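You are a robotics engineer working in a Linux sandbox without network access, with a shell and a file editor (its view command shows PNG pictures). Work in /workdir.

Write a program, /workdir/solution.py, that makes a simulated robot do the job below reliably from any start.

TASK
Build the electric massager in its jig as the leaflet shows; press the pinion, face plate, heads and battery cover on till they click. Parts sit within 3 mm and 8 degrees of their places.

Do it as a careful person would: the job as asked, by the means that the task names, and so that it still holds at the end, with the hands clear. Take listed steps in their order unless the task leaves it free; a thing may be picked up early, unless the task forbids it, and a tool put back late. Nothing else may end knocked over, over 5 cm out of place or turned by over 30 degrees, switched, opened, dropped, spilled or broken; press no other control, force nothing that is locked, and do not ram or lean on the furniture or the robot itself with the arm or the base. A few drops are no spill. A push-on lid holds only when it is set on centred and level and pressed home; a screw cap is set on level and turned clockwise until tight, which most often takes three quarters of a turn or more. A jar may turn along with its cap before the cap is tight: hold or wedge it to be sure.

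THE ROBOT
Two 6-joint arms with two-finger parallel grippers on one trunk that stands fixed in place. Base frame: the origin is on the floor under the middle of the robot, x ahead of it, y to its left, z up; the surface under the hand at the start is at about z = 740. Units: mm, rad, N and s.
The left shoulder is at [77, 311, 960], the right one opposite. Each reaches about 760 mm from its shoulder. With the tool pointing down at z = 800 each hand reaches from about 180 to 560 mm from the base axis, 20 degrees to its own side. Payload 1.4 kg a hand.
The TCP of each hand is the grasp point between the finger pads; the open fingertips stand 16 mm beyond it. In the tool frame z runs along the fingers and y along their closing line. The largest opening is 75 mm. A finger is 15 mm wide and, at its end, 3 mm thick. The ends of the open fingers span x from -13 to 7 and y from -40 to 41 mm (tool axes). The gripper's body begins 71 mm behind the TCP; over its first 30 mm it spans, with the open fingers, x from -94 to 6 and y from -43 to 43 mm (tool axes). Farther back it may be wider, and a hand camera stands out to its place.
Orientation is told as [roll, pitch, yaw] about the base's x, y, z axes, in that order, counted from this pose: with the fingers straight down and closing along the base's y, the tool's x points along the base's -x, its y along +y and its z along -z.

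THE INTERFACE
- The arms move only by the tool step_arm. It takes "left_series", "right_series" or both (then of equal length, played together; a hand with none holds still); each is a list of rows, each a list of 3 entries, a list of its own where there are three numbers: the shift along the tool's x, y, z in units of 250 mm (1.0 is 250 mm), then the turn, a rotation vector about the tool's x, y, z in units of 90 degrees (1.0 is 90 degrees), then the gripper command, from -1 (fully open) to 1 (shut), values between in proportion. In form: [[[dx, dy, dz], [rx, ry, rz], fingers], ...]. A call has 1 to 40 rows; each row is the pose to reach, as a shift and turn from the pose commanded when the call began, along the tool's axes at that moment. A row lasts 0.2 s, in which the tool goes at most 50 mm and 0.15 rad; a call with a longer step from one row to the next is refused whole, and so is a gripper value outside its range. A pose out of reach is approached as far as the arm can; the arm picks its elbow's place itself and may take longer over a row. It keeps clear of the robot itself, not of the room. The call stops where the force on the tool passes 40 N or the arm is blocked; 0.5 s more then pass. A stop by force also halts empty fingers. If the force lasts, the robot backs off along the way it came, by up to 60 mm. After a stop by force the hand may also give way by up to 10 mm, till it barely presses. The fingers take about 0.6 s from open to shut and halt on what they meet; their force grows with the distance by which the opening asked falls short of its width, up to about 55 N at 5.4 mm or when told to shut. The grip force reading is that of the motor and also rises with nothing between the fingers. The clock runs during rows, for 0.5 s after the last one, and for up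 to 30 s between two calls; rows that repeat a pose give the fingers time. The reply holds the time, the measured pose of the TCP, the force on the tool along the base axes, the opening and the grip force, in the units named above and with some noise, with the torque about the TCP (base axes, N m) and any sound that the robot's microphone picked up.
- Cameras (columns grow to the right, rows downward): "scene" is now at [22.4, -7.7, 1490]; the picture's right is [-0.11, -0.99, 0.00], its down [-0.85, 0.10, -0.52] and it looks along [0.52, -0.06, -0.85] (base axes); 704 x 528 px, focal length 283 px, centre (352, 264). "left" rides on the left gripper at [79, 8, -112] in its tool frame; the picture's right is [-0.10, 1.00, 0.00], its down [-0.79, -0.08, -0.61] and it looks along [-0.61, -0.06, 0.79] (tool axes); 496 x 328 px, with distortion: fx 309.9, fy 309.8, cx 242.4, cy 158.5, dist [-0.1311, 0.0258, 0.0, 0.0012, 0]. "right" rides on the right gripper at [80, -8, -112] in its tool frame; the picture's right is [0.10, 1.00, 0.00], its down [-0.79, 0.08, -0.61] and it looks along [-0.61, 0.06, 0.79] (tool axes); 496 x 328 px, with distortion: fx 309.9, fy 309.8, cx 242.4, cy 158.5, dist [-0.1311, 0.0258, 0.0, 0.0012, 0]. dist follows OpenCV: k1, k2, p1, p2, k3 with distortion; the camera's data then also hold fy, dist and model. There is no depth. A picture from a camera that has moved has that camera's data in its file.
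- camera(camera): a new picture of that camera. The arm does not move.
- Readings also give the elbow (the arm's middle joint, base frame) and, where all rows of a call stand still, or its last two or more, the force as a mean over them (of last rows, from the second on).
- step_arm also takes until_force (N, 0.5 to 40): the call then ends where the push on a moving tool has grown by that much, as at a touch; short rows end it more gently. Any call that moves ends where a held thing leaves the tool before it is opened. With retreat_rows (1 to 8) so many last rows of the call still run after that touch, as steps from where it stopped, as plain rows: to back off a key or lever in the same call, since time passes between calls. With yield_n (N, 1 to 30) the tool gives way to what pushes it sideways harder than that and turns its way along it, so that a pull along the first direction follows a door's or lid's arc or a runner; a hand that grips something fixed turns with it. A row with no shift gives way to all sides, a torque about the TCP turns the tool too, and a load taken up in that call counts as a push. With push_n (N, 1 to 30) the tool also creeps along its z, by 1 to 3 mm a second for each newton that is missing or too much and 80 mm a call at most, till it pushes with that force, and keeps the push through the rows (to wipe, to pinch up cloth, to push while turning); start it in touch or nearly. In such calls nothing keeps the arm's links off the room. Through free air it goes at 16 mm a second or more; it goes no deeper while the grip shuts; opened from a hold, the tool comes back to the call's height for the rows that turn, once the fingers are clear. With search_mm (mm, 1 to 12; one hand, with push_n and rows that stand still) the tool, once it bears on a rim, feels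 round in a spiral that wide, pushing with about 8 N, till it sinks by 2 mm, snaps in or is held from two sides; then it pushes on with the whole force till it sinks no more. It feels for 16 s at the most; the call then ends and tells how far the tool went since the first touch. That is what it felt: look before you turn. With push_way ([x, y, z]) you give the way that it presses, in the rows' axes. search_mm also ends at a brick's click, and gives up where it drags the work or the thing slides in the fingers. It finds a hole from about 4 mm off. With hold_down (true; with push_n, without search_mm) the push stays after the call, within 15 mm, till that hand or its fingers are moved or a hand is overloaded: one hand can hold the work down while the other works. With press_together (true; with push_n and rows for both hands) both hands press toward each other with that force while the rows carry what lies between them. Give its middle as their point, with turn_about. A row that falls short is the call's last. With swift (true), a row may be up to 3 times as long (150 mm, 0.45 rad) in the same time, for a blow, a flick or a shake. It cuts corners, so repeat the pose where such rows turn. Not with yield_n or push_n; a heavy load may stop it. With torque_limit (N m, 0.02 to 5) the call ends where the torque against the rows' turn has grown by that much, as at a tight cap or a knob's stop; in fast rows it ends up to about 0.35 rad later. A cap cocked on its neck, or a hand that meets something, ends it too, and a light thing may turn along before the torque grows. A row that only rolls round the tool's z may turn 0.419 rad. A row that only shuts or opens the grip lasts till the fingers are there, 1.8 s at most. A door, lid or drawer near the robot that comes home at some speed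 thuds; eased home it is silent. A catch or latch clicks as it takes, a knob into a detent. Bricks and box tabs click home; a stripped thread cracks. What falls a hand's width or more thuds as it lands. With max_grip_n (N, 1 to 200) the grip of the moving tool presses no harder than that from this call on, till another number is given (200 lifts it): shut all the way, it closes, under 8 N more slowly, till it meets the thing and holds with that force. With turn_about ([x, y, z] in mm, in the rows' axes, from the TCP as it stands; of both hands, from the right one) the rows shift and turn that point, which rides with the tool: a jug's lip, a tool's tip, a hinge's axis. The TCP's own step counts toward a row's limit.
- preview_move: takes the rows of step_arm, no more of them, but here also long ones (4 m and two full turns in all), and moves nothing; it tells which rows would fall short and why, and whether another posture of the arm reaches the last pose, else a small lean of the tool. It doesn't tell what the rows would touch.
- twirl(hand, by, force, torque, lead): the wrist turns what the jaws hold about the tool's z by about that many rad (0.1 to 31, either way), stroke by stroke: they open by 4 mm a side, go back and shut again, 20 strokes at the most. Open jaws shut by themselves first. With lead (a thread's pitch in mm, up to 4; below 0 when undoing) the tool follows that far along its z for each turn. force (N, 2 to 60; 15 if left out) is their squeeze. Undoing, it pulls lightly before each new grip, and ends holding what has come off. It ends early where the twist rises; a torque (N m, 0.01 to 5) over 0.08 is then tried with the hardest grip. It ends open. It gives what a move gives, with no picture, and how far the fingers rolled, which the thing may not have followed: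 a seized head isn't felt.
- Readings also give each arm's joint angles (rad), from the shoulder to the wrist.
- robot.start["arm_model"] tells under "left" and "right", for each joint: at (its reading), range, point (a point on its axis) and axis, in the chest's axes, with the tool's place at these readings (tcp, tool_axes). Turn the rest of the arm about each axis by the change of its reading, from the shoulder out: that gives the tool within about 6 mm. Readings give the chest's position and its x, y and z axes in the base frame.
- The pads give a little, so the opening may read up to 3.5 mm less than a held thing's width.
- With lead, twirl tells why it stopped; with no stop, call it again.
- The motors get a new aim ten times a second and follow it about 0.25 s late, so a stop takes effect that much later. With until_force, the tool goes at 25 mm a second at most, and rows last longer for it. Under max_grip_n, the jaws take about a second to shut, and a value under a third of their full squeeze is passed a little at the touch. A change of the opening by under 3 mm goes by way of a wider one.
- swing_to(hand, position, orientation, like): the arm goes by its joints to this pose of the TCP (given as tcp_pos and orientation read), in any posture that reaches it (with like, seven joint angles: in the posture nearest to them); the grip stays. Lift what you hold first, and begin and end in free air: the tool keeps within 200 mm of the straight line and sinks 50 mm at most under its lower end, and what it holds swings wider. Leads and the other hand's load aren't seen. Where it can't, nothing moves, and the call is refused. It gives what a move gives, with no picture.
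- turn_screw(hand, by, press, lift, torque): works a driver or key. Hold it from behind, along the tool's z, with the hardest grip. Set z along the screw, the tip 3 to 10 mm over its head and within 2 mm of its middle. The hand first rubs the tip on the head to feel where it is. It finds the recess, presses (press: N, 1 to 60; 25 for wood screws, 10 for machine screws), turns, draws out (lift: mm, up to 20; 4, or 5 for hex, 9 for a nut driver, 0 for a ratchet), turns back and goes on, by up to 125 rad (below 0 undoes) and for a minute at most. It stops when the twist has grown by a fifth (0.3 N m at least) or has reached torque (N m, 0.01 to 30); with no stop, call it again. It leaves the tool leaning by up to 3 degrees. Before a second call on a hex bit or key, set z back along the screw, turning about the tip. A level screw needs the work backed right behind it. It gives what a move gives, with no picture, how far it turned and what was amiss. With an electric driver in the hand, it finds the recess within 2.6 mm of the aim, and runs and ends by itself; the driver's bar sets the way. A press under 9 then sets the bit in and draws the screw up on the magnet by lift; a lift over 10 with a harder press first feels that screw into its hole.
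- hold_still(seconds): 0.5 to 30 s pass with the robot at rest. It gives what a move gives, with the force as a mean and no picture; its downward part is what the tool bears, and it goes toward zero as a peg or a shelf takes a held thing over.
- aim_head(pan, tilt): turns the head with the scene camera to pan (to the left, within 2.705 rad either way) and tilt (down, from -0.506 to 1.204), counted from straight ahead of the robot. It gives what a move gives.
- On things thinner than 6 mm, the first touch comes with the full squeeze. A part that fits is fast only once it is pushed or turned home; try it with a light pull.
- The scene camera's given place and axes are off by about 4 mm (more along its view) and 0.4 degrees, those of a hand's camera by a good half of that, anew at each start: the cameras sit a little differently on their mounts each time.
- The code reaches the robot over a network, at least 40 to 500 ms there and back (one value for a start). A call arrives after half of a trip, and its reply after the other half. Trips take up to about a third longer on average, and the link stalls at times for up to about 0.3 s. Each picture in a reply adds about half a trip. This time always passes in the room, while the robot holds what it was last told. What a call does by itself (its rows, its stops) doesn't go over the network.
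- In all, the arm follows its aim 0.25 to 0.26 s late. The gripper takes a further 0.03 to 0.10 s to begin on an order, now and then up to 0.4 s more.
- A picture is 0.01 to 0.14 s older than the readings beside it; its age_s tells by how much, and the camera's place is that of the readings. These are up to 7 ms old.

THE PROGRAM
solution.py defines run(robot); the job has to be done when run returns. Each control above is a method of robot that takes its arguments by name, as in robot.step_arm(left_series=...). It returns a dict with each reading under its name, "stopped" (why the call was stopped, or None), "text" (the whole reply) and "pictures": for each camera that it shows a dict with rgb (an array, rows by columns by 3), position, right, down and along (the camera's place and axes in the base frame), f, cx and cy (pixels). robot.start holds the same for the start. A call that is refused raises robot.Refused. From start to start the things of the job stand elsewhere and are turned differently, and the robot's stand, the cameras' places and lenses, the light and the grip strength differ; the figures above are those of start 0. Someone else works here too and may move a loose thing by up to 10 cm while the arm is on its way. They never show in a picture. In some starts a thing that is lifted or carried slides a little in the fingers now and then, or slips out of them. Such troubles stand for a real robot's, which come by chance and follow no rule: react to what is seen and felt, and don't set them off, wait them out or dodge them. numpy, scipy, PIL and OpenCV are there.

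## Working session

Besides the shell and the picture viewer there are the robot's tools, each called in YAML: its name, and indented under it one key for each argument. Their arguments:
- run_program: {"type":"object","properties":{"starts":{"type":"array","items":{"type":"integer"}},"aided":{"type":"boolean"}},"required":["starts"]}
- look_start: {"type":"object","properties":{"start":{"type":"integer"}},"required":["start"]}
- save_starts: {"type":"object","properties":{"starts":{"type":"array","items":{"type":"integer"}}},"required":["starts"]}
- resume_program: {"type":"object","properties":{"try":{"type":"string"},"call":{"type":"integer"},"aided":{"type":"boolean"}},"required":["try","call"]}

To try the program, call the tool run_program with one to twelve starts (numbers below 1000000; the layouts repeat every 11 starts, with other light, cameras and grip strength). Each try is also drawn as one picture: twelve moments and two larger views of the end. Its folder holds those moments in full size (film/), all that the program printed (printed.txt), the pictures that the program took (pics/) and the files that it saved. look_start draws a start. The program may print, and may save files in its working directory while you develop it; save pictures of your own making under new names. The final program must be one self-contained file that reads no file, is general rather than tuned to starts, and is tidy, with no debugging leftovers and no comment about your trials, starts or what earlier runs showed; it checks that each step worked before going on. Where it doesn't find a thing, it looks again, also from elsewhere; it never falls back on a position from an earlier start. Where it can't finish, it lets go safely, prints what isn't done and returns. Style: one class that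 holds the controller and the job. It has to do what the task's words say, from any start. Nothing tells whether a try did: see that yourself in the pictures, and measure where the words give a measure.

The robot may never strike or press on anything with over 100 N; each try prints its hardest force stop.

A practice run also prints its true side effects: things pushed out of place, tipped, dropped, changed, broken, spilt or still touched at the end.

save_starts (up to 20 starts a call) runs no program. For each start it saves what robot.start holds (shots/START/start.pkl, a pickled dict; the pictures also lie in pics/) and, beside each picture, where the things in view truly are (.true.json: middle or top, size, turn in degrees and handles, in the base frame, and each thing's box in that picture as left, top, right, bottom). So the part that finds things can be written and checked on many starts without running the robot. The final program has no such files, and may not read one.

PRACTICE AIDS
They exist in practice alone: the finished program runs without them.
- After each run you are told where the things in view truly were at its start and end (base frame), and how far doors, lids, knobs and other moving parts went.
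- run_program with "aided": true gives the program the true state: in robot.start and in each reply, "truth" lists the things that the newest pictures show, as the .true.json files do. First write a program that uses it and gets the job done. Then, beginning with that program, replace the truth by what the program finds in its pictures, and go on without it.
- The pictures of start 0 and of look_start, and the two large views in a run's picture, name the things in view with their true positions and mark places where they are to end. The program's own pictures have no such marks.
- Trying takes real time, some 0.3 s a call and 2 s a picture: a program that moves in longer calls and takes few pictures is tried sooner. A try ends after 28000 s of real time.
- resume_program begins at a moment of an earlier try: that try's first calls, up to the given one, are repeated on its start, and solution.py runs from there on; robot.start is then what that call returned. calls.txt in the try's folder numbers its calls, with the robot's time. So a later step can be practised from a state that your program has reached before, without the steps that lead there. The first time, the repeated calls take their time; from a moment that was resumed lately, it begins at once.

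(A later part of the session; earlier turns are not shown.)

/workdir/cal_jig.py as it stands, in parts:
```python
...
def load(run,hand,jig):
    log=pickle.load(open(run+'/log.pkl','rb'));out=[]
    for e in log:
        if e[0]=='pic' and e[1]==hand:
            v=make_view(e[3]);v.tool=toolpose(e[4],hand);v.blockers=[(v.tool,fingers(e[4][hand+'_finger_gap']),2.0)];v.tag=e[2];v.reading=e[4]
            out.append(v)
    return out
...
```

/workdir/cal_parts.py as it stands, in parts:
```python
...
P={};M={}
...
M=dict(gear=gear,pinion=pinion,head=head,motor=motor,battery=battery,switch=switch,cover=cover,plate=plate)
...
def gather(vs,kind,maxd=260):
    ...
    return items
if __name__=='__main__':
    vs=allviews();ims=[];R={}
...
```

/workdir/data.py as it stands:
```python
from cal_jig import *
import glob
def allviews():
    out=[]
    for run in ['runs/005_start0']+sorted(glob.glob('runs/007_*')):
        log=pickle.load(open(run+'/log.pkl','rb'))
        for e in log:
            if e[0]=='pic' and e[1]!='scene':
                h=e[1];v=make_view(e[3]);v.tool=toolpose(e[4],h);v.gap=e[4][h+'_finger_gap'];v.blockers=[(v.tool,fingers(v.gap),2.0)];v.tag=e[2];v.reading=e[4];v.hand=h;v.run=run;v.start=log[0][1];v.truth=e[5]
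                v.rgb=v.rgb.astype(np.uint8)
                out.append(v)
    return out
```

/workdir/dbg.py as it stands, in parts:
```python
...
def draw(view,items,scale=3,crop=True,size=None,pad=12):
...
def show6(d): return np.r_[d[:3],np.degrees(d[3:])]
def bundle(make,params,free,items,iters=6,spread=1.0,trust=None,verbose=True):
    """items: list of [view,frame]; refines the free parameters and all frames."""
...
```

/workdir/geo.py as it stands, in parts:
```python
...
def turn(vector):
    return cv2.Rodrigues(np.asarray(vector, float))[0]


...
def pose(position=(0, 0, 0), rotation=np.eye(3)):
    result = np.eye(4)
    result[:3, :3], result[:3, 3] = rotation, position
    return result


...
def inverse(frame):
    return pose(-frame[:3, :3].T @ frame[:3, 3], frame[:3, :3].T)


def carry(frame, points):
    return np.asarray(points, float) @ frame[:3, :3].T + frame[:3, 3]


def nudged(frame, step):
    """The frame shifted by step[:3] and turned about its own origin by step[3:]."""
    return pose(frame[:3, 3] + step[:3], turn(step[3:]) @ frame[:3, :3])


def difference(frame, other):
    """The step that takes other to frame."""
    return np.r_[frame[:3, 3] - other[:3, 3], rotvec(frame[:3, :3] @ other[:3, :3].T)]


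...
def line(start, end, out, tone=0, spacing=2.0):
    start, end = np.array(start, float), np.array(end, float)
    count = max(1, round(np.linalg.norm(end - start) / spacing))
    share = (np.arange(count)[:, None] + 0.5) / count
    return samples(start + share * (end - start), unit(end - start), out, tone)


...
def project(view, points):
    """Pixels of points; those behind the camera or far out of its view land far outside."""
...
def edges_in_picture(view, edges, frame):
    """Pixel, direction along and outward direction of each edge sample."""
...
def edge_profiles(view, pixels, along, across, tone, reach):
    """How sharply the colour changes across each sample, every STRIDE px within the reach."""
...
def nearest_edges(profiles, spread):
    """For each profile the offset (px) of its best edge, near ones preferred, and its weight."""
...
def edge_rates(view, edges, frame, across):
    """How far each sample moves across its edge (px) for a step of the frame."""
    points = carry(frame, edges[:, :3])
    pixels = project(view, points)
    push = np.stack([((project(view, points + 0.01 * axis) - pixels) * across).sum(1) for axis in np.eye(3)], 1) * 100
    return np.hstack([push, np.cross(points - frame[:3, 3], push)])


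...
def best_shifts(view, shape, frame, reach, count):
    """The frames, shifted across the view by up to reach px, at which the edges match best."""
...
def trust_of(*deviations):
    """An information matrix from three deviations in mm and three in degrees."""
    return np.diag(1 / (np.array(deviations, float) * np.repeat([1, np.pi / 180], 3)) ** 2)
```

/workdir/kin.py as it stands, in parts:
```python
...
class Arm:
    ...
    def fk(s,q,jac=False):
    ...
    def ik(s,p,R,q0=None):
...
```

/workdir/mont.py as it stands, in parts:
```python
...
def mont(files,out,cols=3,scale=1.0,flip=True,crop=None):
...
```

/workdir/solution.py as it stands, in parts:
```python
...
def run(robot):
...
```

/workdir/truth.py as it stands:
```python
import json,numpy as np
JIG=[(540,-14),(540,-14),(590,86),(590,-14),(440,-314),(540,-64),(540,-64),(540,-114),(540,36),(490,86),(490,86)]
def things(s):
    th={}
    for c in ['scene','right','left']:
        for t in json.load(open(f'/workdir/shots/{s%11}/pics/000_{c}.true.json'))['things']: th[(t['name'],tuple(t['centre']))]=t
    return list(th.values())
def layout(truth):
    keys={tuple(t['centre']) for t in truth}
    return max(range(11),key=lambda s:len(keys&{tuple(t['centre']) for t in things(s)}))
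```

View /workdir/v/m2.png

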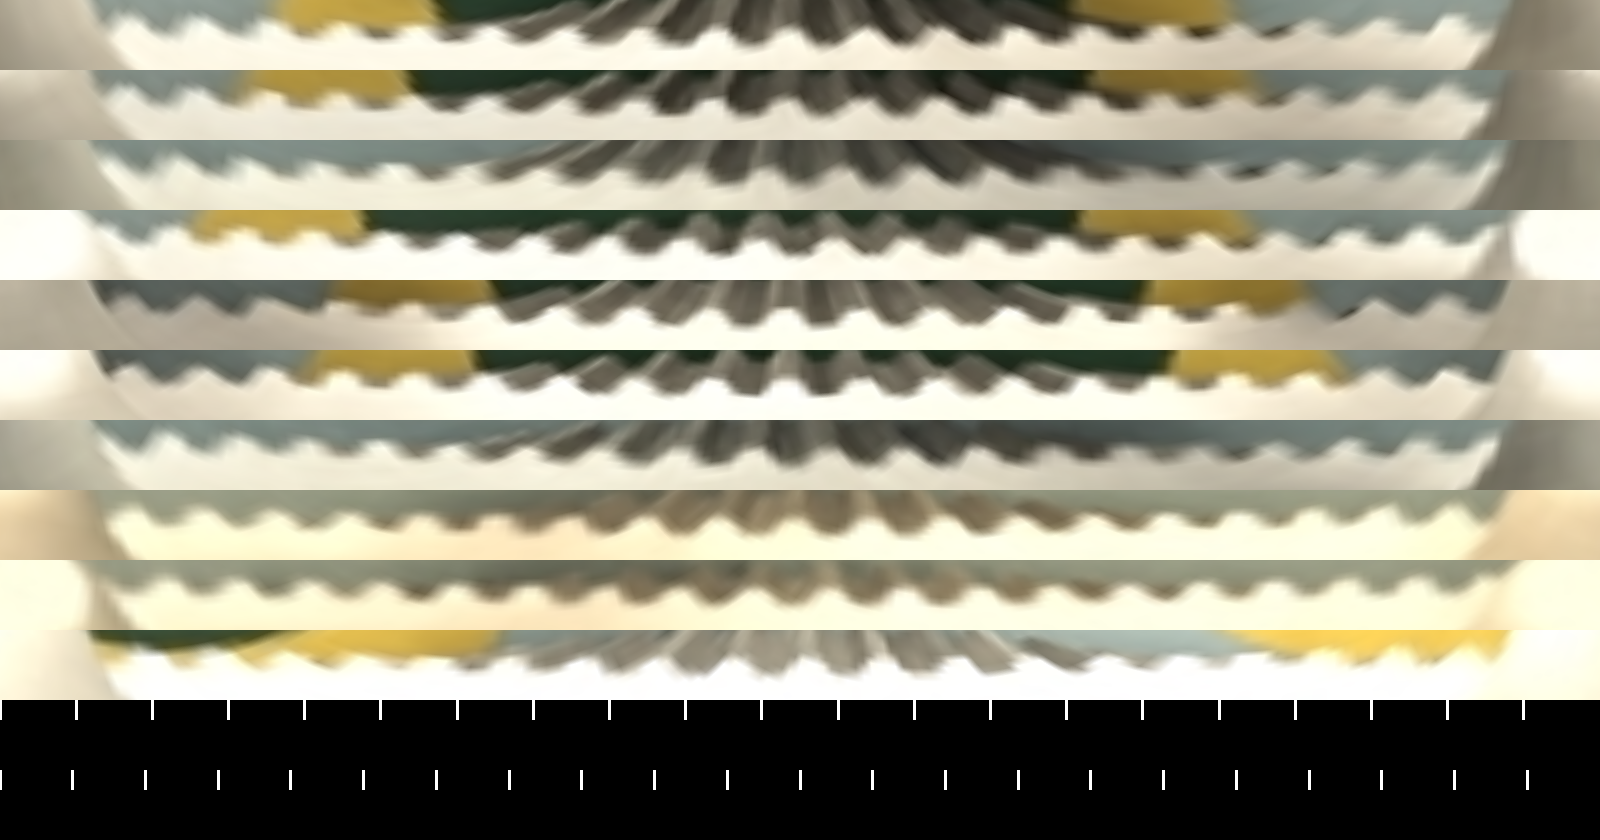

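```bash
cd /workdir && python3 - <<'E'
from cal_parts import *
vs=allviews();P.update(pickle.load(open('v/parts.pkl','rb')))
P['gear'].update(N=22,h=5.6,tip=17.4,root=15.5);P['pinion'].update(h=5.5);P['battery'].update(c=2,w=9,h=18,ll=13.9,lw=6.1)
for kind,free in(('gear',['tip','root','h','sr','tr']),('pinion',['tip','root','h','sr','tr','br']),('battery',['w','h','lw','ll'])):
    g=P[kind]
    for rep in range(2):
        items=sorted([r for r in gather(vs,kind,245 if kind=='pinion' else 200) if r.match>.4],key=lambda r:r.d)[:16]
        bundle(M[kind],g,free,[[r.v,r.frame] for r in items],5,1.2,trust_of(10,10,10,.05,.05,3),verbose=rep==1)
pickle.dump(P,open('v/parts.pkl','wb'))
obs=[]
for kind in M:
    for r in gather(vs,kind,200):
        if r.match>0.45: obs.append((r.i,kind,r.frame,r.true,r.match))
pickle.dump(obs,open('v/partobs.pkl','wb'));print(len(obs))
E
cat > an6.py <<'E'
from cal_parts import *
from kin import Arm
from scipy.optimize import least_squares
vs=allviews();jf=pickle.load(open('v/jigfits.pkl','rb'));obs=pickle.load(open('v/partobs.pkl','rb'))
sets={}
def add(i,seen,true,W):
    v=vs[i];arm=Arm(v.start['arm_model'][v.hand]);q=np.array(v.reading[v.hand+'_joint angles'])[[0,1,3,4,5,6]]
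    q,_=arm.ik(v.tool[:3,3],v.tool[:3,:3],q)
    sets.setdefault((v.run[5:],v.hand),[]).append((arm,q,inverse(v.tool)@seen,true,W,i))
for i,r in jf.items():
    s=int(vs[i].run.split('start')[1])
    if r.count>500 and r.match>.45: add(i,r.frame,pose([T.JIG[s%11][0],T.JIG[s%11][1]+28,739.6]),np.array([1,1,1,4,4,4.]))
for i,kind,f,true,m in obs: add(i,f,true,np.array([.4,.4,.6,0,0,0]))
def model(arm,x,q):
    p,R,Jq,Pj=arm.fk(q,True)
    reach=np.array([np.cross(p-Pj[k],[0,0,-1])@Jq[3:,k] for k in range(6)])
    dq=np.radians(x[:6]+x[6:12]*reach/500)
    return pose(x[12:15],turn(np.radians(x[15:18])))@pose(*arm.fk(q+dq)[:2])@pose(x[18:21],turn(np.radians(x[21:24])))
SIG=np.r_[[3]*6,0.01,1,1,1,1,0.01,[5]*3,[1]*3,[3]*3,[1]*3]
for name,mask in(('all',np.ones(24)),('no base',np.r_[np.ones(12),np.zeros(6),np.ones(6)]),('no base rot',np.r_[np.ones(15),np.zeros(3),np.ones(6)]),('no flex/base',np.r_[np.ones(6),np.zeros(12),np.ones(6)])):
  print(name)
  for key,L in sets.items():
    def res(z):
        x=z*SIG*mask
        return np.concatenate([show6(difference(model(a,x,q)@rel,true))*W for a,q,rel,true,W,i in L]+[z*.7])
    s=least_squares(res,np.zeros(24),loss='soft_l1',max_nfev=15);r=s.fun[:-24].reshape(-1,6);jig=np.array([l[4][3]>0 for l in L]);x=s.x*SIG*mask
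    print(key,len(L),'jig',np.sqrt((r[jig]**2).mean(0))/[1,1,1,4,4,4],'parts',np.sqrt((r[~jig,:3]**2).mean(0))/[.4,.4,.6],'cost %.1f'%s.cost)
    if name=='no base rot': print('     ',x[:6],x[7:11],x[12:15],x[18:])
E
time python3 an6.py
```

```text
match 0.671 {'tip': (17.7, 0.1), 'root': (16.32, 0.1), 'h': (4.86, 0.06), 'sr': (6.1, 0.05), 'tr': (5.41, 0.13)}
match 0.643 {'tip': (9.98, 0.17), 'root': (8.85, 0.16), 'h': (4.77, 0.14), 'sr': (6.06, 0.16), 'tr': (5.81, 0.17), 'br': (2.06, 0.1)}
match 0.733 {'w': (9.24, 0.07), 'h': (17.9, 0.13), 'lw': (5.77, 0.05), 'll': (14.26, 0.08)}
97
all
('005_start0', 'right') 18 jig [0.86 1.28 0.44 0.08 0.15 0.13] parts [0.74 1.16 0.54] cost 10.6
('005_start0', 'left') 14 jig [1.04 0.15 0.39 0.03 0.09 0.16] parts [1.33 0.94 1.32] cost 8.9
('007_start10', 'left') 29 jig [0.51 0.76 0.4  0.08 0.14 0.09] parts [1.38 0.92 1.15] cost 15.3
('007_start10', 'right') 12 jig [0.48 0.36 0.33 0.09 0.14 0.03] parts [0.3  1.15 0.28] cost 5.0
('007_start11', 'left') 21 jig [5.43 2.58 6.96 0.48 0.87 0.15] parts [1.38 1.44 1.05] cost 98.3
('007_start11', 'right') 17 jig [0.57 0.96 0.46 0.11 0.15 0.12] parts [0.43 0.88 0.38] cost 13.2
('007_start5', 'left') 25 jig [0.87 0.63 0.59 0.15 0.25 0.12] parts [1.3  1.21 1.56] cost 23.8
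('007_start5', 'right') 15 jig [0.31 0.58 0.27 0.14 0.13 0.08] parts [0.46 1.01 0.38] cost 8.4
('007_start6', 'left') 21 jig [0.6  0.48 0.41 0.1  0.21 0.11] parts [0.87 1.03 0.78] cost 11.1
('007_start6', 'right') 11 jig [0.4  0.92 0.41 0.11 0.11 0.12] parts [nan nan nan] cost 10.2
('007_start8', 'left') 18 jig [0.6  0.85 0.5  0.16 0.23 0.28] parts [4.01 1.32 2.2 ] cost 27.7
('007_start8', 'right') 12 jig [0.38 0.71 0.3  0.12 0.14 0.09] parts [0.47 1.07 0.36] cost 7.8
no base
('005_start0', 'right') 18 jig [0.89 1.66 0.43 0.09 0.15 0.11] parts [1.1  1.98 0.63] cost 14.7
('005_start0', 'left') 14 jig [1.92 2.46 0.8  0.17 0.15 0.48] parts [3.75 4.85 2.53] cost 49.2
('007_start10', 'left') 29 jig [0.55 0.86 0.53 0.12 0.17 0.1 ] parts [1.98 1.33 1.4 ] cost 22.7
('007_start10', 'right') 12 jig [0.54 0.45 0.53 0.1  0.19 0.06] parts [1.84 0.66 1.23] cost 8.7
('007_start11', 'left') 21 jig [4.79 2.33 6.85 0.55 1.03 0.21] parts [2.4  5.82 2.86] cost 123.9
('007_start11', 'right') 17 jig [0.66 0.96 0.54 0.21 0.14 0.16] parts [0.91 4.06 0.79] cost 21.1
('007_start5', 'left') 25 jig [0.86 1.24 0.71 0.18 0.27 0.15] parts [1.32 1.6  2.33] cost 33.4
('007_start5', 'right') 15 jig [0.56 0.66 0.52 0.13 0.22 0.09] parts [0.47 1.2  1.55] cost 14.8
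('007_start6', 'left') 21 jig [1.28 0.39 1.17 0.15 0.16 0.12] parts [3.   1.81 3.12] cost 36.2
('007_start6', 'right') 11 jig [0.55 1.04 0.7  0.18 0.1  0.15] parts [nan nan nan] cost 14.4
('007_start8', 'left') 18 jig [1.29 1.32 1.79 0.44 0.65 0.29] parts [5.12 9.23 2.4 ] cost 88.5
('007_start8', 'right') 12 jig [0.48 0.76 0.56 0.14 0.19 0.1 ] parts [3.05 0.8  0.71] cost 11.6
no base rot
('005_start0', 'right') 18 jig [0.93 1.45 0.41 0.07 0.16 0.13] parts [0.82 1.29 0.57] cost 11.9
      [ 0.01  0.7  -0.19  1.81  0.57  0.6 ] [-0.26 -0.32  1.5  -0.98] [ 6.6  -1.65 -2.  ] [-0.91  1.72 -0.83 -0.02  0.44 -0.07]
('005_start0', 'left') 14 jig [0.98 0.37 0.73 0.05 0.13 0.16] parts [1.15 0.9  1.47] cost 11.3
      [-0.29  0.04 -1.13  3.13  0.19  1.03] [-0.77  3.13  0.15 -0.62] [13.76 -2.32 -3.26] [ 2.04 -1.6   1.72  0.08  0.14  0.02]
('007_start10', 'left') 29 jig [0.53 0.75 0.57 0.08 0.12 0.09] parts [1.33 0.93 1.46] cost 17.7
      [ 0.42 -0.39  0.36 -0.99  0.87 -2.77] [0.32 0.16 0.29 1.18] [-3.93 -2.21  2.56] [ 0.83  2.18 -0.09 -0.37  0.03  0.09]
('007_start10', 'right') 12 jig [0.48 0.39 0.36 0.09 0.14 0.04] parts [0.36 1.45 0.42] cost 5.7
      [ 0.42 -0.85  0.89 -1.82  1.18  2.7 ] [ 0.61 -0.25  0.16 -0.36] [-3.55 -3.01 -0.04] [ 0.14  2.23  3.19  0.46 -0.    0.09]
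('007_start11', 'left') 21 jig [5.84 2.61 7.15 0.54 0.92 0.18] parts [1.43 1.03 2.03] cost 105.7
      [-0.27 -0.71 -0.43  4.23 -0.02  0.78] [ 0.98  0.28 -1.49  1.36] [12.28 -0.83 -3.7 ] [-1.91 -2.02 -1.65  0.04 -0.44  0.07]
('007_start11', 'right') 17 jig [0.57 1.05 0.47 0.14 0.19 0.15] parts [0.53 1.2  0.39] cost 14.6
      [-0.24 -1.09  0.02  2.27  0.41  0.17] [1.   0.54 0.72 0.71] [ 7.03 -0.19 -4.  ] [-3.45 -0.85 -0.66  0.37 -0.05  0.09]
('007_start5', 'left') 25 jig [0.98 1.09 0.65 0.17 0.23 0.16] parts [1.47 1.47 2.4 ] cost 32.0
      [ 0.23 -0.43  0.99 -1.68  0.66  4.04] [ 0.3   0.59 -0.17  0.19] [0.16 1.44 5.53] [ 2.21  2.25 -1.29 -0.19 -0.24 -0.53]
('007_start5', 'right') 15 jig [0.36 0.6  0.39 0.13 0.16 0.08] parts [0.37 1.68 1.33] cost 11.0
      [ 1.32 -1.21  2.03 -2.26  3.63 -1.76] [ 0.81 -1.71  1.03  0.01] [-4.7   0.54  0.06] [ 1.3  -1.69 -3.46  0.37  0.06 -0.05]
('007_start6', 'left') 21 jig [0.56 0.5  0.47 0.11 0.19 0.1 ] parts [0.95 0.99 1.06] cost 13.3
      [ 0.09  0.1  -0.25  2.67  1.74 -1.19] [ 0.15  1.59 -0.21  0.94] [11.43 -5.81  5.11] [ 3.33 -1.75  1.17  0.29  0.34  0.27]
('007_start6', 'right') 11 jig [0.41 1.05 0.54 0.14 0.12 0.15] parts [nan nan nan] cost 12.0
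      [-0.6  -0.1  -0.41  1.51 -0.82 -3.75] [0.4  1.22 0.66 0.39] [ 5.22 -0.49  1.95] [ 0.68  0.2  -0.78  0.07  0.04 -0.34]
('007_start8', 'left') 18 jig [0.52 1.07 0.5  0.18 0.2  0.28] parts [3.92 1.43 2.55] cost 31.7
      [ 0.26 -0.04  0.29 -6.79  0.02 -1.02] [0.41 0.22 0.11 1.55] [-28.67   0.93   7.66] [-0.81  1.8  -0.01 -0.19  0.04 -0.03]
('007_start8', 'right') 12 jig [0.4  0.77 0.34 0.12 0.16 0.1 ] parts [0.6  1.39 0.28] cost 8.4
      [-0.49 -0.12 -0.29  0.64 -1.79  2.46] [ 0.48  0.64  0.7  -0.35] [ 3.1  -5.79  0.55] [-3.17  1.47  2.39  0.43  0.26  0.12]
no flex/base
('005_start0', 'right') 18 jig [0.79 1.93 0.6  0.15 0.16 0.11] parts [1.88 1.83 1.06] cost 18.1
('005_start0', 'left') 14 jig [2.43 2.34 4.26 0.16 0.16 0.48] parts [7.07 3.97 2.81] cost 60.7
('007_start10', 'left') 29 jig [0.78 0.85 0.79 0.15 0.14 0.1 ] parts [2.17 1.3  1.31] cost 25.4
('007_start10', 'right') 12 jig [0.69 0.63 1.12 0.15 0.16 0.09] parts [1.33 0.75 0.85] cost 11.9
('007_start11', 'left') 21 jig [4.7  2.25 6.64 0.56 0.99 0.21] parts [2.58 5.73 3.73] cost 126.9
('007_start11', 'right') 17 jig [0.89 0.87 1.12 0.15 0.22 0.17] parts [4.29 3.62 0.75] cost 29.9
('007_start5', 'left') 25 jig [0.96 1.26 1.07 0.17 0.23 0.16] parts [1.35 1.54 2.29] cost 35.8
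('007_start5', 'right') 15 jig [0.63 0.79 2.03 0.21 0.15 0.09] parts [2.51 0.71 1.67] cost 24.3
('007_start6', 'left') 21 jig [0.98 0.6  2.33 0.14 0.22 0.13] parts [1.34 2.39 3.7 ] cost 40.9
('007_start6', 'right') 11 jig [0.84 0.88 1.37 0.17 0.18 0.16] parts [nan nan nan] cost 19.8
('007_start8', 'left') 18 jig [2.19 1.74 4.14 0.75 0.4  0.3 ] parts [5.53 9.23 2.77] cost 117.9
('007_start8', 'right') 12 jig [0.69 0.72 0.48 0.15 0.21 0.11] parts [5.77 0.74 0.48] cost 14.7/workdir/an6.py:27: RuntimeWarning: Mean of empty slice.
  print(key,len(L),'jig',np.sqrt((r[jig]**2).mean(0))/[1,1,1,4,4,4],'parts',np.sqrt((r[~jig,:3]**2).mean(0))/[.4,.4,.6],'cost %.1f'%s.cost)
numpy/_core/_methods.py:136: RuntimeWarning: invalid value encountered in divide
  ret = um.true_divide(

real	2m45.768s
user	2m29.565s
sys	0m0.505s
```

```bash
cd /workdir && python3 - <<'E'
from cal_parts import *
vs=allviews();jf=pickle.load(open('v/jigfits.pkl','rb'))
for i in list(range(74,86))+list(range(170,180)):
    if i not in jf: continue
    v=vs[i];s=int(v.run.split('start')[1]);J=pose([T.JIG[s%11][0],T.JIG[s%11][1]+28,739.6]);r=jf[i]
    print(i,np.array(v.reading['left_joint angles']),v.tool[:3,3],show6(difference(J@inverse(r.frame)@v.tool,v.tool)),round(r.match,2),(inverse(v.tool)@v.frame)[:3,3],v.reading['left_contact_force'])
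mont([vs[i].rgb[...,::-1].copy() for i in(78,81,82,83)],'v/m.png',2)
E
```

```text
74 [ 0.56  0.68  0.    1.11  1.    1.56 -0.  ] [465.   41.6 930.6] [ 0.92  7.28 -4.72  1.45  2.67  1.09] 0.77 [  79.71    7.57 -112.9 ] [-2.7, 1.3, -0.5]
75 [0.56 0.24 0.   1.89 0.41 1.57 0.  ] [416.3  74.  914.4] [ 0.26  5.32 -7.71  1.38  3.05  0.61] 0.74 [  79.81    7.82 -113.11] [2.0, -1.3, 0.4]
76 [ 0.56  0.23  0.    2.16 -0.03  1.57  0.  ] [421.9  70.2 876.2] [ 0.19  5.86 -9.24  1.33  3.03  0.53] 0.68 [  79.81    7.3  -113.28] [2.3, -2.3, 0.8]
77 [0.71 0.58 0.   1.41 0.71 1.87 0.57] [442.7   4.2 902.2] [ 2.52  8.92 -6.77  1.69  2.41  1.04] 0.78 [  79.43    7.55 -112.81] [-2.1, 2.3, -0.4]
78 [0.73 0.95 0.   0.53 1.44 1.86 0.94] [441.7 -24.2 952.6] [  0.11  11.04 -10.93   2.77   3.02   1.25] 0.77 [  79.48    7.55 -112.62] [-4.1, 5.3, -1.9]
79 [ 0.73  0.77  0.    1.33  0.55  1.9  -0.01] [480.2  -0.8 850.8] [ 0.43  6.97 -8.52  1.63  2.43  0.61] 0.71 [  79.29    7.86 -112.94] [1.3, -1.4, -0.6]
80 [0.42 0.76 0.   1.34 0.54 1.25 0.01] [510.6  42.4 854.2] [-0.68  4.88 -6.24  1.31  3.3   0.78] 0.74 [  79.53    7.5  -113.27] [-1.4, -0.3, -0.7]
81 [ 0.41  0.62  0.    1.39  0.71  1.26 -0.58] [492.8  78.5 892.6] [-1.87  4.39 -5.64  1.2   3.24  0.87] 0.76 [  79.49    7.65 -112.83] [0.7, -0.6, -0.7]
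82 [ 0.4   0.95  0.    0.52  1.42  1.28 -0.93] [523.7  89.4 955.2] [-13.08   8.32 -22.33   2.79   6.81   0.95] 0.75 [  79.97    7.52 -112.02] [-7.5, 1.8, -2.3]
83 [ 0.56  0.81  0.    1.28  0.55  1.56 -0.01] [510.2  17.  840.8] [ 0.67  8.81 -8.1   1.41  3.09  0.94] 0.73 [  79.4     7.62 -113.13] [3.1, -1.3, 0.0]
84 [ 0.56 -0.02  0.    2.02  0.54  1.57  0.  ] [364.6 107.4 953.4] [ 1.78  5.86 -6.85  1.33  3.1   0.79] 0.7 [  79.61    7.43 -112.71] [1.3, -0.5, 0.8]
170 [ 0.48  0.14  0.    2.    0.39  1.57 -0.01] [412.  115.2 917.1] [-5.44 -9.38 17.9  -2.28 -5.43 -1.05] 0.67 [  80.2     8.06 -112.84] [1.5, -0.5, 0.8]
171 [ 0.48  0.14  0.    2.27 -0.05  1.57  0.  ] [416.  111.5 876.7] [-9.47 -8.29 21.68 -1.88 -5.56 -0.6 ] 0.63 [  80.52    8.24 -112.56] [2.9, -0.8, 0.1]
172 [0.64 0.49 0.   1.56 0.66 1.87 0.59] [441.9  47.5 900.2] [ -9.26 -13.17  12.13  -2.99  -4.67  -1.04] 0.74 [  78.99    8.06 -112.58] [-1.8, 2.9, -0.7]
173 [0.66 0.76 0.   0.87 1.29 1.86 0.94] [446.4  16.4 951.5] [ -9.11 -15.58   6.97  -3.22  -4.75  -0.92] 0.74 [  78.96    8.07 -112.59] [0.0, 1.6, 0.0]
174 [0.65 0.68 0.   1.49 0.49 1.9  0.  ] [483.9  45.9 852.4] [-10.61 -15.24  12.39  -2.88  -4.61  -1.25] 0.72 [  79.63    8.36 -112.64] [2.8, -3.2, 0.0]
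175 [0.33 0.68 0.   1.49 0.49 1.25 0.01] [507.3  90.6 851.8] [-6.47 -6.66 11.36 -1.2  -6.35 -1.05] 0.71 [  78.97    7.65 -112.26] [3.7, -1.5, -1.3]
176 [ 0.33  0.52  0.    1.53  0.67  1.25 -0.59] [487.8 123.9 895. ] [-4.05 -8.53 12.66 -1.41 -6.34 -1.1 ] 0.74 [  79.56    8.11 -112.48] [3.6, -1.9, 0.3]
177 [ 0.31  0.76  0.    0.87  1.29  1.28 -0.95] [512.6 142.1 955.2] [-2.38 -9.59  9.06 -1.5  -6.52 -1.26] 0.76 [  79.66    7.85 -112.35] [1.0, -0.7, 1.8]
178 [ 0.48  0.7   0.    1.45  0.47  1.56 -0.01] [510.5  62.4 845.8] [-7.08 -8.9  13.26 -2.19 -5.75 -1.01] 0.72 [  79.09    8.26 -112.33] [1.7, -0.9, -0.2]
179 [ 0.48 -0.12  0.    2.11  0.52  1.57 -0.01] [362.7 140.8 955.8] [-4.5  -9.94 18.76 -2.27 -5.25 -1.09] 0.66 [  79.09    8.39 -112.71] [1.9, -0.1, -0.3]
```

View /workdir/v/m.png

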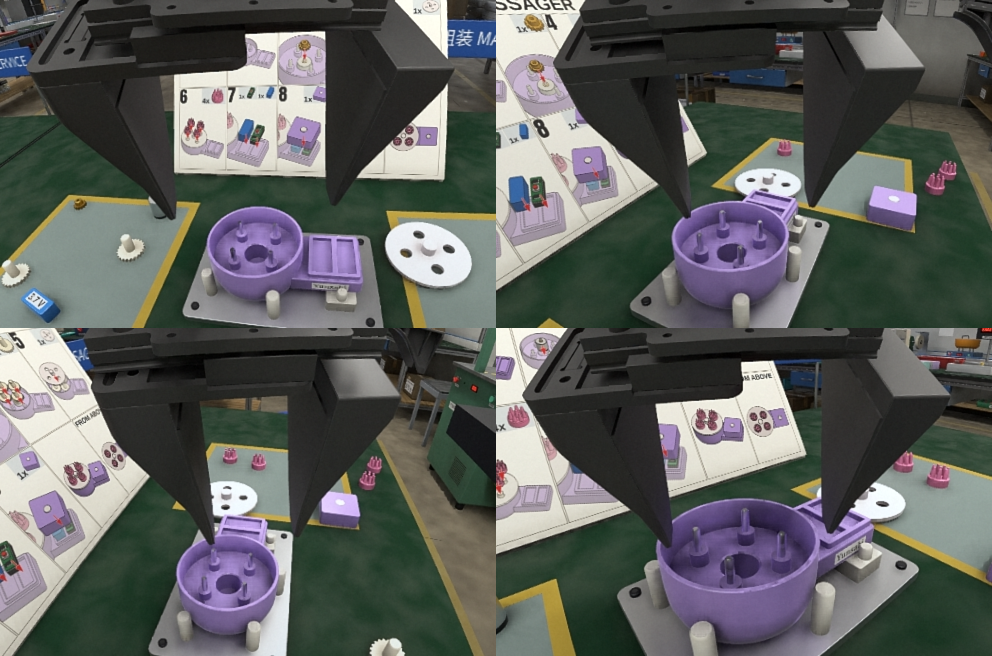

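```bash
cd /workdir && python3 - <<'E'
from cal_parts import *
from kin import Arm
log=pickle.load(open('runs/007_start11/log.pkl','rb'))
arm=Arm(log[0][1]['arm_model']['left']);print(arm.rng.T);print(arm.pt);print(arm.ax);print(arm.at,arm.tcp)
k=0
for e in log[1:]:
    if e[0]=='move' and e[1]=='left':
        q=np.array(e[4]['left_joint angles'])[[0,1,3,4,5,6]];print('move',e[3],(q-e[3])*1000,e[4]['time_s'],e[4]['stopped'],e[4]['left_moment'])
    if e[0]=='pic' and e[1]=='left':
        print('   pic',74+k,e[3].get('age_s'));k+=1
        if k>10: break
print(log[3][4]['text'] if log[3][0]=='move' else log[2][4]['text'])
E
```

```text
[[-2.58 -1.54  0.03 -1.54  0.03 -2.06]
 [ 3.02  2.06  3.05  1.54  3.11  2.06]]
[[  60.   300.   919.1]
 [  77.2  289.7  960. ]
 [ 137.3  253.9 1214.5]
 [ 353.9  124.7 1219.7]
 [ 388.5  104.1 1146.1]
 [ 354.7  123.9 1110.4]]
[[ 0.    0.   -1.  ]
 [ 0.51  0.86  0.  ]
 [ 0.51  0.86  0.  ]
 [ 0.51  0.86  0.  ]
 [ 0.86 -0.51  0.01]
 [-0.    0.01  1.  ]]
[0.54 0.27 1.52 1.34 1.56 0.54] [311.3 122.2 979.2]
move [-0.6  -0.04  2.05  1.01  1.49 -0.6 ] [  4.39  12.22 -11.91   9.06   9.87   4.  ] 2.8 None [0.0, 0.04, 0.04]
move [0.56 0.68 1.11 1.   1.57 0.  ] [ 0.47 -1.55 -5.18 -0.83 -6.79 -3.09] 8.5 None [-0.05, -0.01, -0.04]
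   pic 74 0.055
move [0.56 0.22 1.91 0.4  1.57 0.  ] [ -0.54  18.84 -18.09  10.49   0.2    2.91] 10.0 None [0.01, 0.03, 0.02]
   pic 75 0.035
move [ 0.56  0.22  2.18 -0.04  1.57  0.  ] [  0.46  10.84 -11.48   5.42   0.19  -0.09] 11.3 None [0.04, 0.07, 0.02]
   pic 76 0.04
move [0.72 0.6  1.39 0.72 1.88 0.58] [ -2.64 -18.74  20.46 -11.14  -5.09 -10.33] 13.2 None [-0.07, -0.03, -0.02]
   pic 77 0.038
move [0.74 0.98 0.51 1.45 1.86 0.94] [ -6.06 -32.    23.45  -9.87   3.7   -6.36] 14.7 None [-0.01, -0.09, 0.01]
   pic 78 0.044
move [ 0.72  0.76  1.34  0.55  1.9  -0.02] [10.93 14.71 -2.58  6.93 -4.   12.07] 17.0 None [-0.01, 0.08, 0.02]
   pic 79 0.03
move [0.41 0.76 1.34 0.55 1.24 0.02] [  3.03   6.82   3.36  -5.1    9.42 -10.23] 18.9 None [0.04, -0.04, -0.02]
   pic 80 0.047
move [ 0.41  0.6   1.39  0.72  1.26 -0.58] [  1.62  14.43   1.25 -10.1   -5.48   3.19] 20.8 None [-0.03, 0.02, 0.03]
   pic 81 0.055
move [ 0.39  0.98  0.51  1.45  1.28 -0.94] [  6.07 -29.38  13.3  -37.34  -6.25   9.24] 22.3 None [-0.09, -0.12, 0.02]
   pic 82 0.028
move [0.56 0.8  1.27 0.55 1.57 0.  ] [-4.52 15.24  3.18  1.56 -6.79 -9.08] 24.6 None [0.03, 0.01, -0.03]
   pic 83 0.037
move [ 0.56 -0.03  2.03  0.53  1.57  0.  ] [-0.55  9.55 -6.96 10.65  0.19 -0.1 ] 26.9 None [0.02, 0.02, 0.03]
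   pic 84 0.046
time_s: 4.0
left_tcp_pos: [260.5, 450.7, 930.7]
left_orientation: [0.003, -0.138, 0.001]
left_contact_force: [2.1, 0.4, 0.4]
left_moment: [0.04, 0.05, 0.0]
left_finger_gap: 74.9
left_grasp_force: 0.0
left_joint angles: [-0.597, -0.031, 0.0, 2.039, 1.019, 1.496, -0.592]
left_elbow: [70.0, 307.0, 1224.0]
right_tcp_pos: [262.6, -449.9, 928.5]
right_orientation: [-0.002, -0.138, -0.005]
right_contact_force: [1.4, -1.3, 0.9]
right_moment: [-0.01, 0.06, -0.01]
right_finger_gap: 74.9
right_grasp_force: 0.0
right_joint angles: [-0.592, -0.026, 0.0, 2.042, 1.011, 1.496, -0.581]
right_elbow: [71.1, -307.1, 1224.0]
right joints allow a turn about the tool's z of: [2.793, -1.396]
chest position: [-0.2, -0.0, 959.8]
chest axes: [[1.0, 0.0, 0.0], [0.0, 1.0, 0.0], [0.0, 0.0, 1.0]]
head pan, tilt: [0.173, 0.974]
```

```bash
cd /workdir
python3 - <<'E'
from cal_parts import *
vs=allviews();ims=[]
for i in(78,77,107,109):
    v=vs[i];im=(255*(v.rgb[::-1,::-1,::-1]/255.)**0.55).astype(np.uint8)[10:240,110:430]
    print(v.gap);ims.append(cv2.resize(im,None,fx=2.6,fy=2.6,interpolation=cv2.INTER_CUBIC))
mont(ims,'v/m.png',2)
E
```

```text
74.6
22.9
38.0
22.7
```

View /workdir/v/m.png

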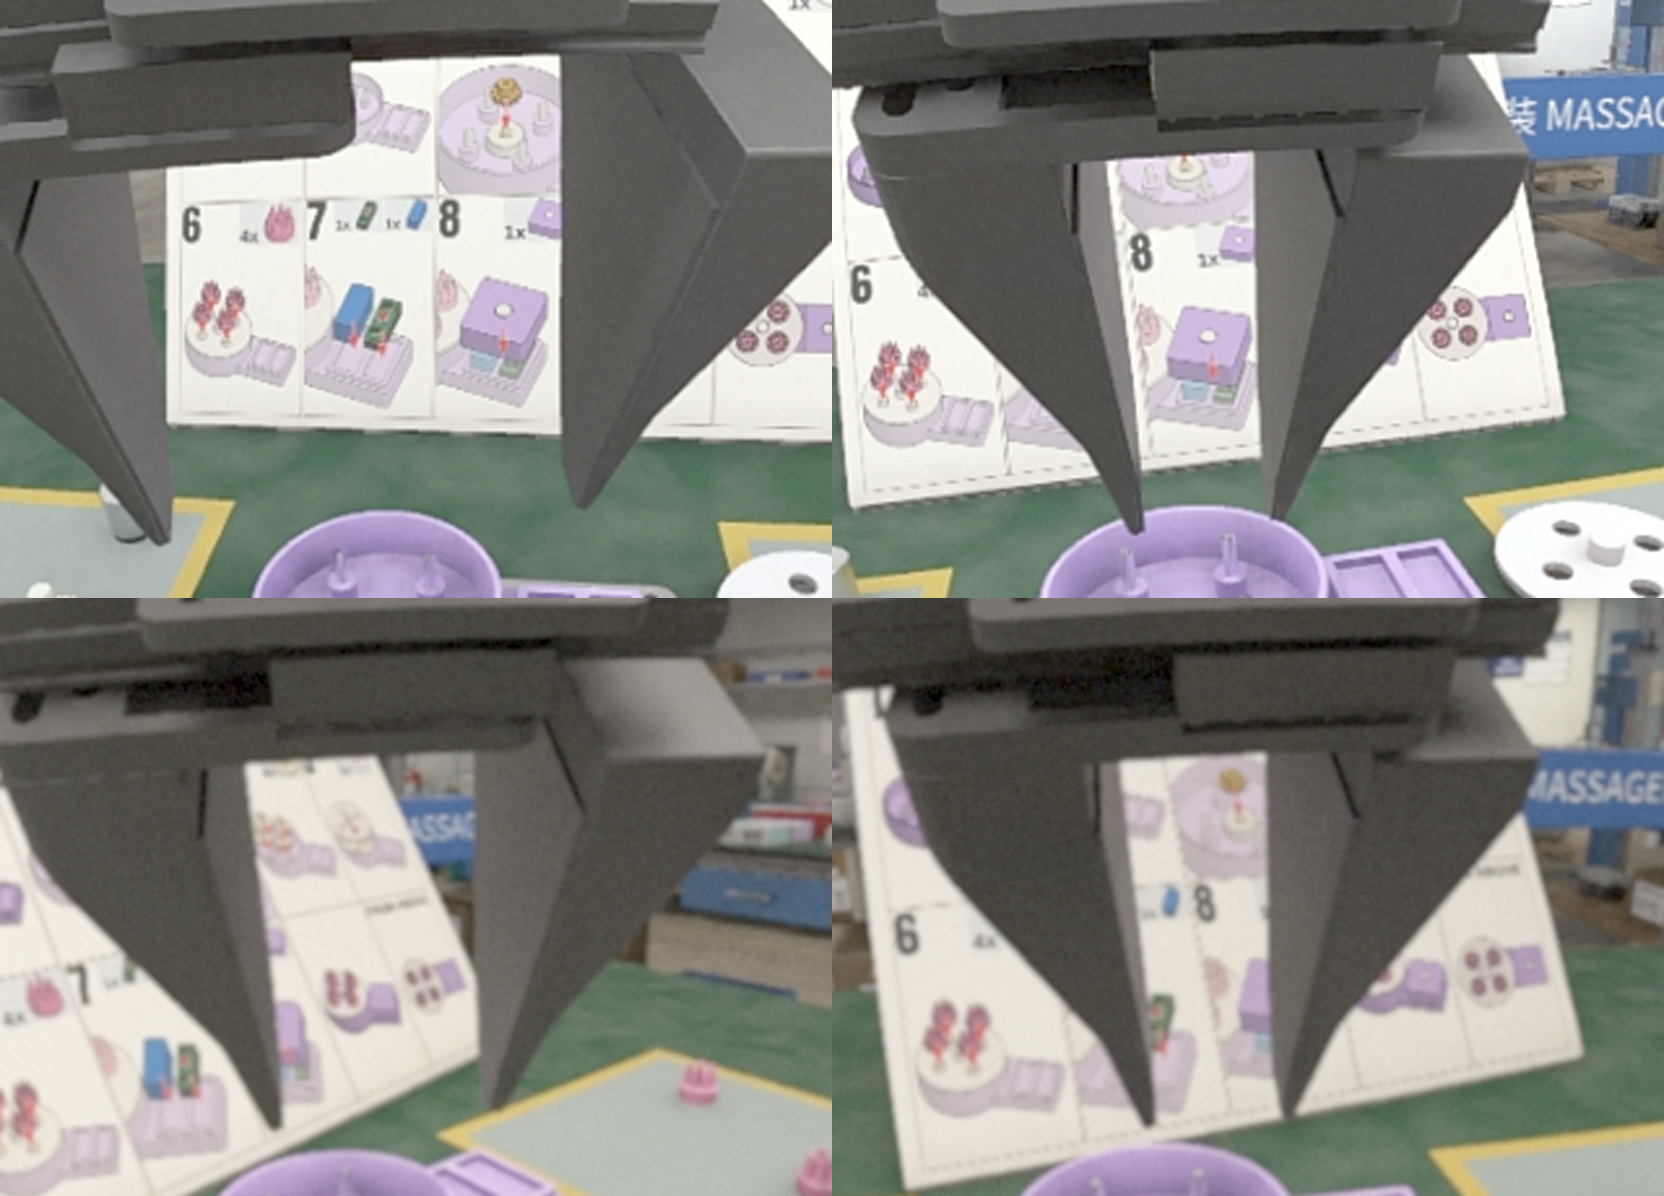

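```bash
cd /workdir && cat > cal_fing.py <<'E'
from data import *
from scipy.optimize import least_squares
F=dict(ax=6,at=1.8,az=15,bx=6,bt=6.5,bz=-10,cx=6,ct=21,cz=-50,fx=-3,fz=16,dx=-13,dz=3,ex=-43,ez=-42,ft=0,dt=0,et=0)
def fedges(g,gap):
    out=[]
    for s in(-1,1):
        V=lambda k:np.array([g[k+'x'],s*(gap/2+g[k+'t']),g[k+'z']])
        for a,b,n,o in(('a','b',10,1),('b','c',14,1),('f','d',4,-1),('d','e',14,-1)):
            out.append(line(V(a),V(b),Y*s*o,-1,np.linalg.norm(V(a)-V(b))/n))
        out.append(line(V('a')-Y*s*g['at']*.5,V('f'),Z,-1,np.linalg.norm(V('a')-V('f'))/3))
    return np.vstack(out)
def toolview(v):
    w=Record(**vars(v));w.frame=inverse(v.tool)@v.frame;w.blockers=[];return w
if __name__=='__main__':
    vs=allviews();sets={}
    for v in vs:
        if v.gap>15: sets.setdefault((v.run,v.hand),[]).append(toolview(v))
    for k,L in sets.items():
        m=nudged(L[0].frame,np.mean([difference(w.frame,L[0].frame) for w in L],0))
        print(k,m[:3,3],np.std([show6(difference(w.frame,m)) for w in L],0))
        for w in L: w.frame=m
    fr={k:np.eye(4) for k in sets};keys=[k for k in F if k not in('az','ft','cz','ez')]
    for k,L in sets.items():
        sc={}
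        best=[best_shifts(w,Record(edges=lambda e,w=w:fedges(F,w.gap),solids=[]),np.eye(4),12,1)[0][1][:3,3] for w in L]
        fr[k]=pose(np.median(best,0))
    for spread in(4,3,3,2,2,1.5,1.5,1,1,1,.8,.8):
        n=len(keys);H=np.eye(n+6*len(sets))*0;g=np.zeros(len(H));ms=[]
        for j,(k,L) in enumerate(sets.items()):
            sl=np.r_[np.arange(n),n+6*j+np.arange(6)];tr=trust_of(2,2,2,.25,.25,.25)*30
            H[n+6*j:n+6*j+6,n+6*j:n+6*j+6]+=tr;g[n+6*j:n+6*j+6]+=tr@difference(np.eye(4),fr[k])
            for w in L:
                e=fedges(F,w.gap);px,al,ac=edges_in_picture(w,e,fr[k])
                off,wt=nearest_edges(edge_profiles(w,px,al,ac,e[:,9],2*spread+1),spread);wt=wt/(1+(off/(.7*spread))**2)**2
                B=np.array([((project(w,carry(fr[k],fedges({**F,q:F[q]+.01},w.gap)[:,:3]))-px)*ac).sum(1)*100 for q in keys]).T
                A=np.hstack([B,edge_rates(w,e,fr[k],ac)]);H[np.ix_(sl,sl)]+=A.T@(A*wt[:,None]);g[sl]+=A.T@(wt*off);ms.append(wt.mean())
        H[:n,:n]+=np.eye(n)*.3;d=np.linalg.solve(H,g)
        for q,x in zip(keys,d): F[q]+=float(x)
        for j,k in enumerate(sets): fr[k]=nudged(fr[k],d[n+6*j:n+6*j+6])
    print(np.mean(ms),{k:round(x,2) for k,x in F.items()});print(np.sqrt(np.diag(np.linalg.inv(H)))[:n+6])
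    for k in fr: print(k,show6(difference(fr[k],np.eye(4))))
    pickle.dump((F,fr),open('v/fing.pkl','wb'))
    ims=[]
    for k in list(sets)[4:8]:
        w=sets[k][3];ims.append(draw(w,[(Record(edges=lambda e:fedges(F,w.gap),solids=[]),fr[k])],4,size=800))
    mont(ims,'v/m.png',2)
E
python3 cal_fing.py
```

```text
('runs/005_start0', 'left') [  79.51    7.98 -112.63] [0.39 0.23 0.22 0.04 0.09 0.03]
('runs/005_start0', 'right') [  79.26   -8.5  -112.4 ] [0.36 0.24 0.23 0.03 0.04 0.05]
('runs/007_start10', 'left') [  79.04    7.81 -112.31] [0.35 0.17 0.19 0.04 0.06 0.04]
('runs/007_start10', 'right') [  79.74   -7.51 -112.52] [0.22 0.44 0.23 0.06 0.05 0.04]
('runs/007_start11', 'left') [  79.65    7.7  -112.87] [0.22 0.26 0.28 0.06 0.07 0.04]
('runs/007_start11', 'right') [  78.65   -8.37 -112.15] [0.31 0.38 0.28 0.08 0.06 0.04]
('runs/007_start5', 'left') [  79.5     7.38 -112.81] [0.26 0.23 0.2  0.04 0.05 0.03]
('runs/007_start5', 'right') [  78.59   -7.62 -112.04] [0.23 0.44 0.23 0.05 0.04 0.03]
('runs/007_start6', 'left') [  79.2    7.5 -112.3] [0.18 0.18 0.1  0.04 0.04 0.03]
('runs/007_start6', 'right') [  78.94   -7.24 -112.18] [0.24 0.26 0.2  0.05 0.05 0.04]
('runs/007_start8', 'left') [  79.5     8.14 -112.34] [1.07 0.19 1.11 0.05 0.22 0.04]
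('runs/007_start8', 'right') [  79.65   -8.23 -112.62] [0.21 0.25 0.21 0.04 0.03 0.04]
0.5315053277016931 {'ax': 6.94, 'at': 1.49, 'az': 15, 'bx': 5.58, 'bt': 7.57, 'bz': -11.96, 'cx': 5.9, 'ct': 23.19, 'cz': -50, 'fx': -4.24, 'fz': 15.93, 'dx': -17.95, 'dz': 1.33, 'ex': -56.47, 'ez': -42, 'ft': 0, 'dt': 0.06, 'et': 2.61}
[0.16 0.08 0.14 0.06 0.2  0.15 0.12 0.23 0.18 0.55 0.63 0.43 0.06 0.09 0.11 0.03 0.15 0.   0.   0.  ]
('runs/005_start0', 'left') [ 0.38  1.6  -0.14 -0.03  0.01  0.  ]
('runs/005_start0', 'right') [ 1.45 -1.48 -0.64  0.04  0.01 -0.01]
('runs/007_start10', 'left') [-1.26 -1.81  0.72  0.18  0.01 -0.07]
('runs/007_start10', 'right') [-0.69 -0.46 -3.5   0.04  0.04 -0.03]
('runs/007_start11', 'left') [ 1.18  0.44  0.42 -0.02  0.01 -0.01]
('runs/007_start11', 'right') [ 1.77  1.62  0.09 -0.03 -0.01 -0.06]
('runs/007_start5', 'left') [-0.48 -2.47  1.53 -0.1  -0.01  0.06]
('runs/007_start5', 'right') [-2.68  2.63  0.77 -0.04 -0.01  0.02]
('runs/007_start6', 'left') [-1.36  1.99  1.12 -0.04 -0.04  0.01]
('runs/007_start6', 'right') [-2.01  0.14  1.04  0.04 -0.01 -0.05]
('runs/007_start8', 'left') [ 0.56 -1.31  1.68 -0.07  0.02  0.06]
('runs/007_start8', 'right') [ 3.13  0.06 -1.18 -0.01 -0.02  0.  ]
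```

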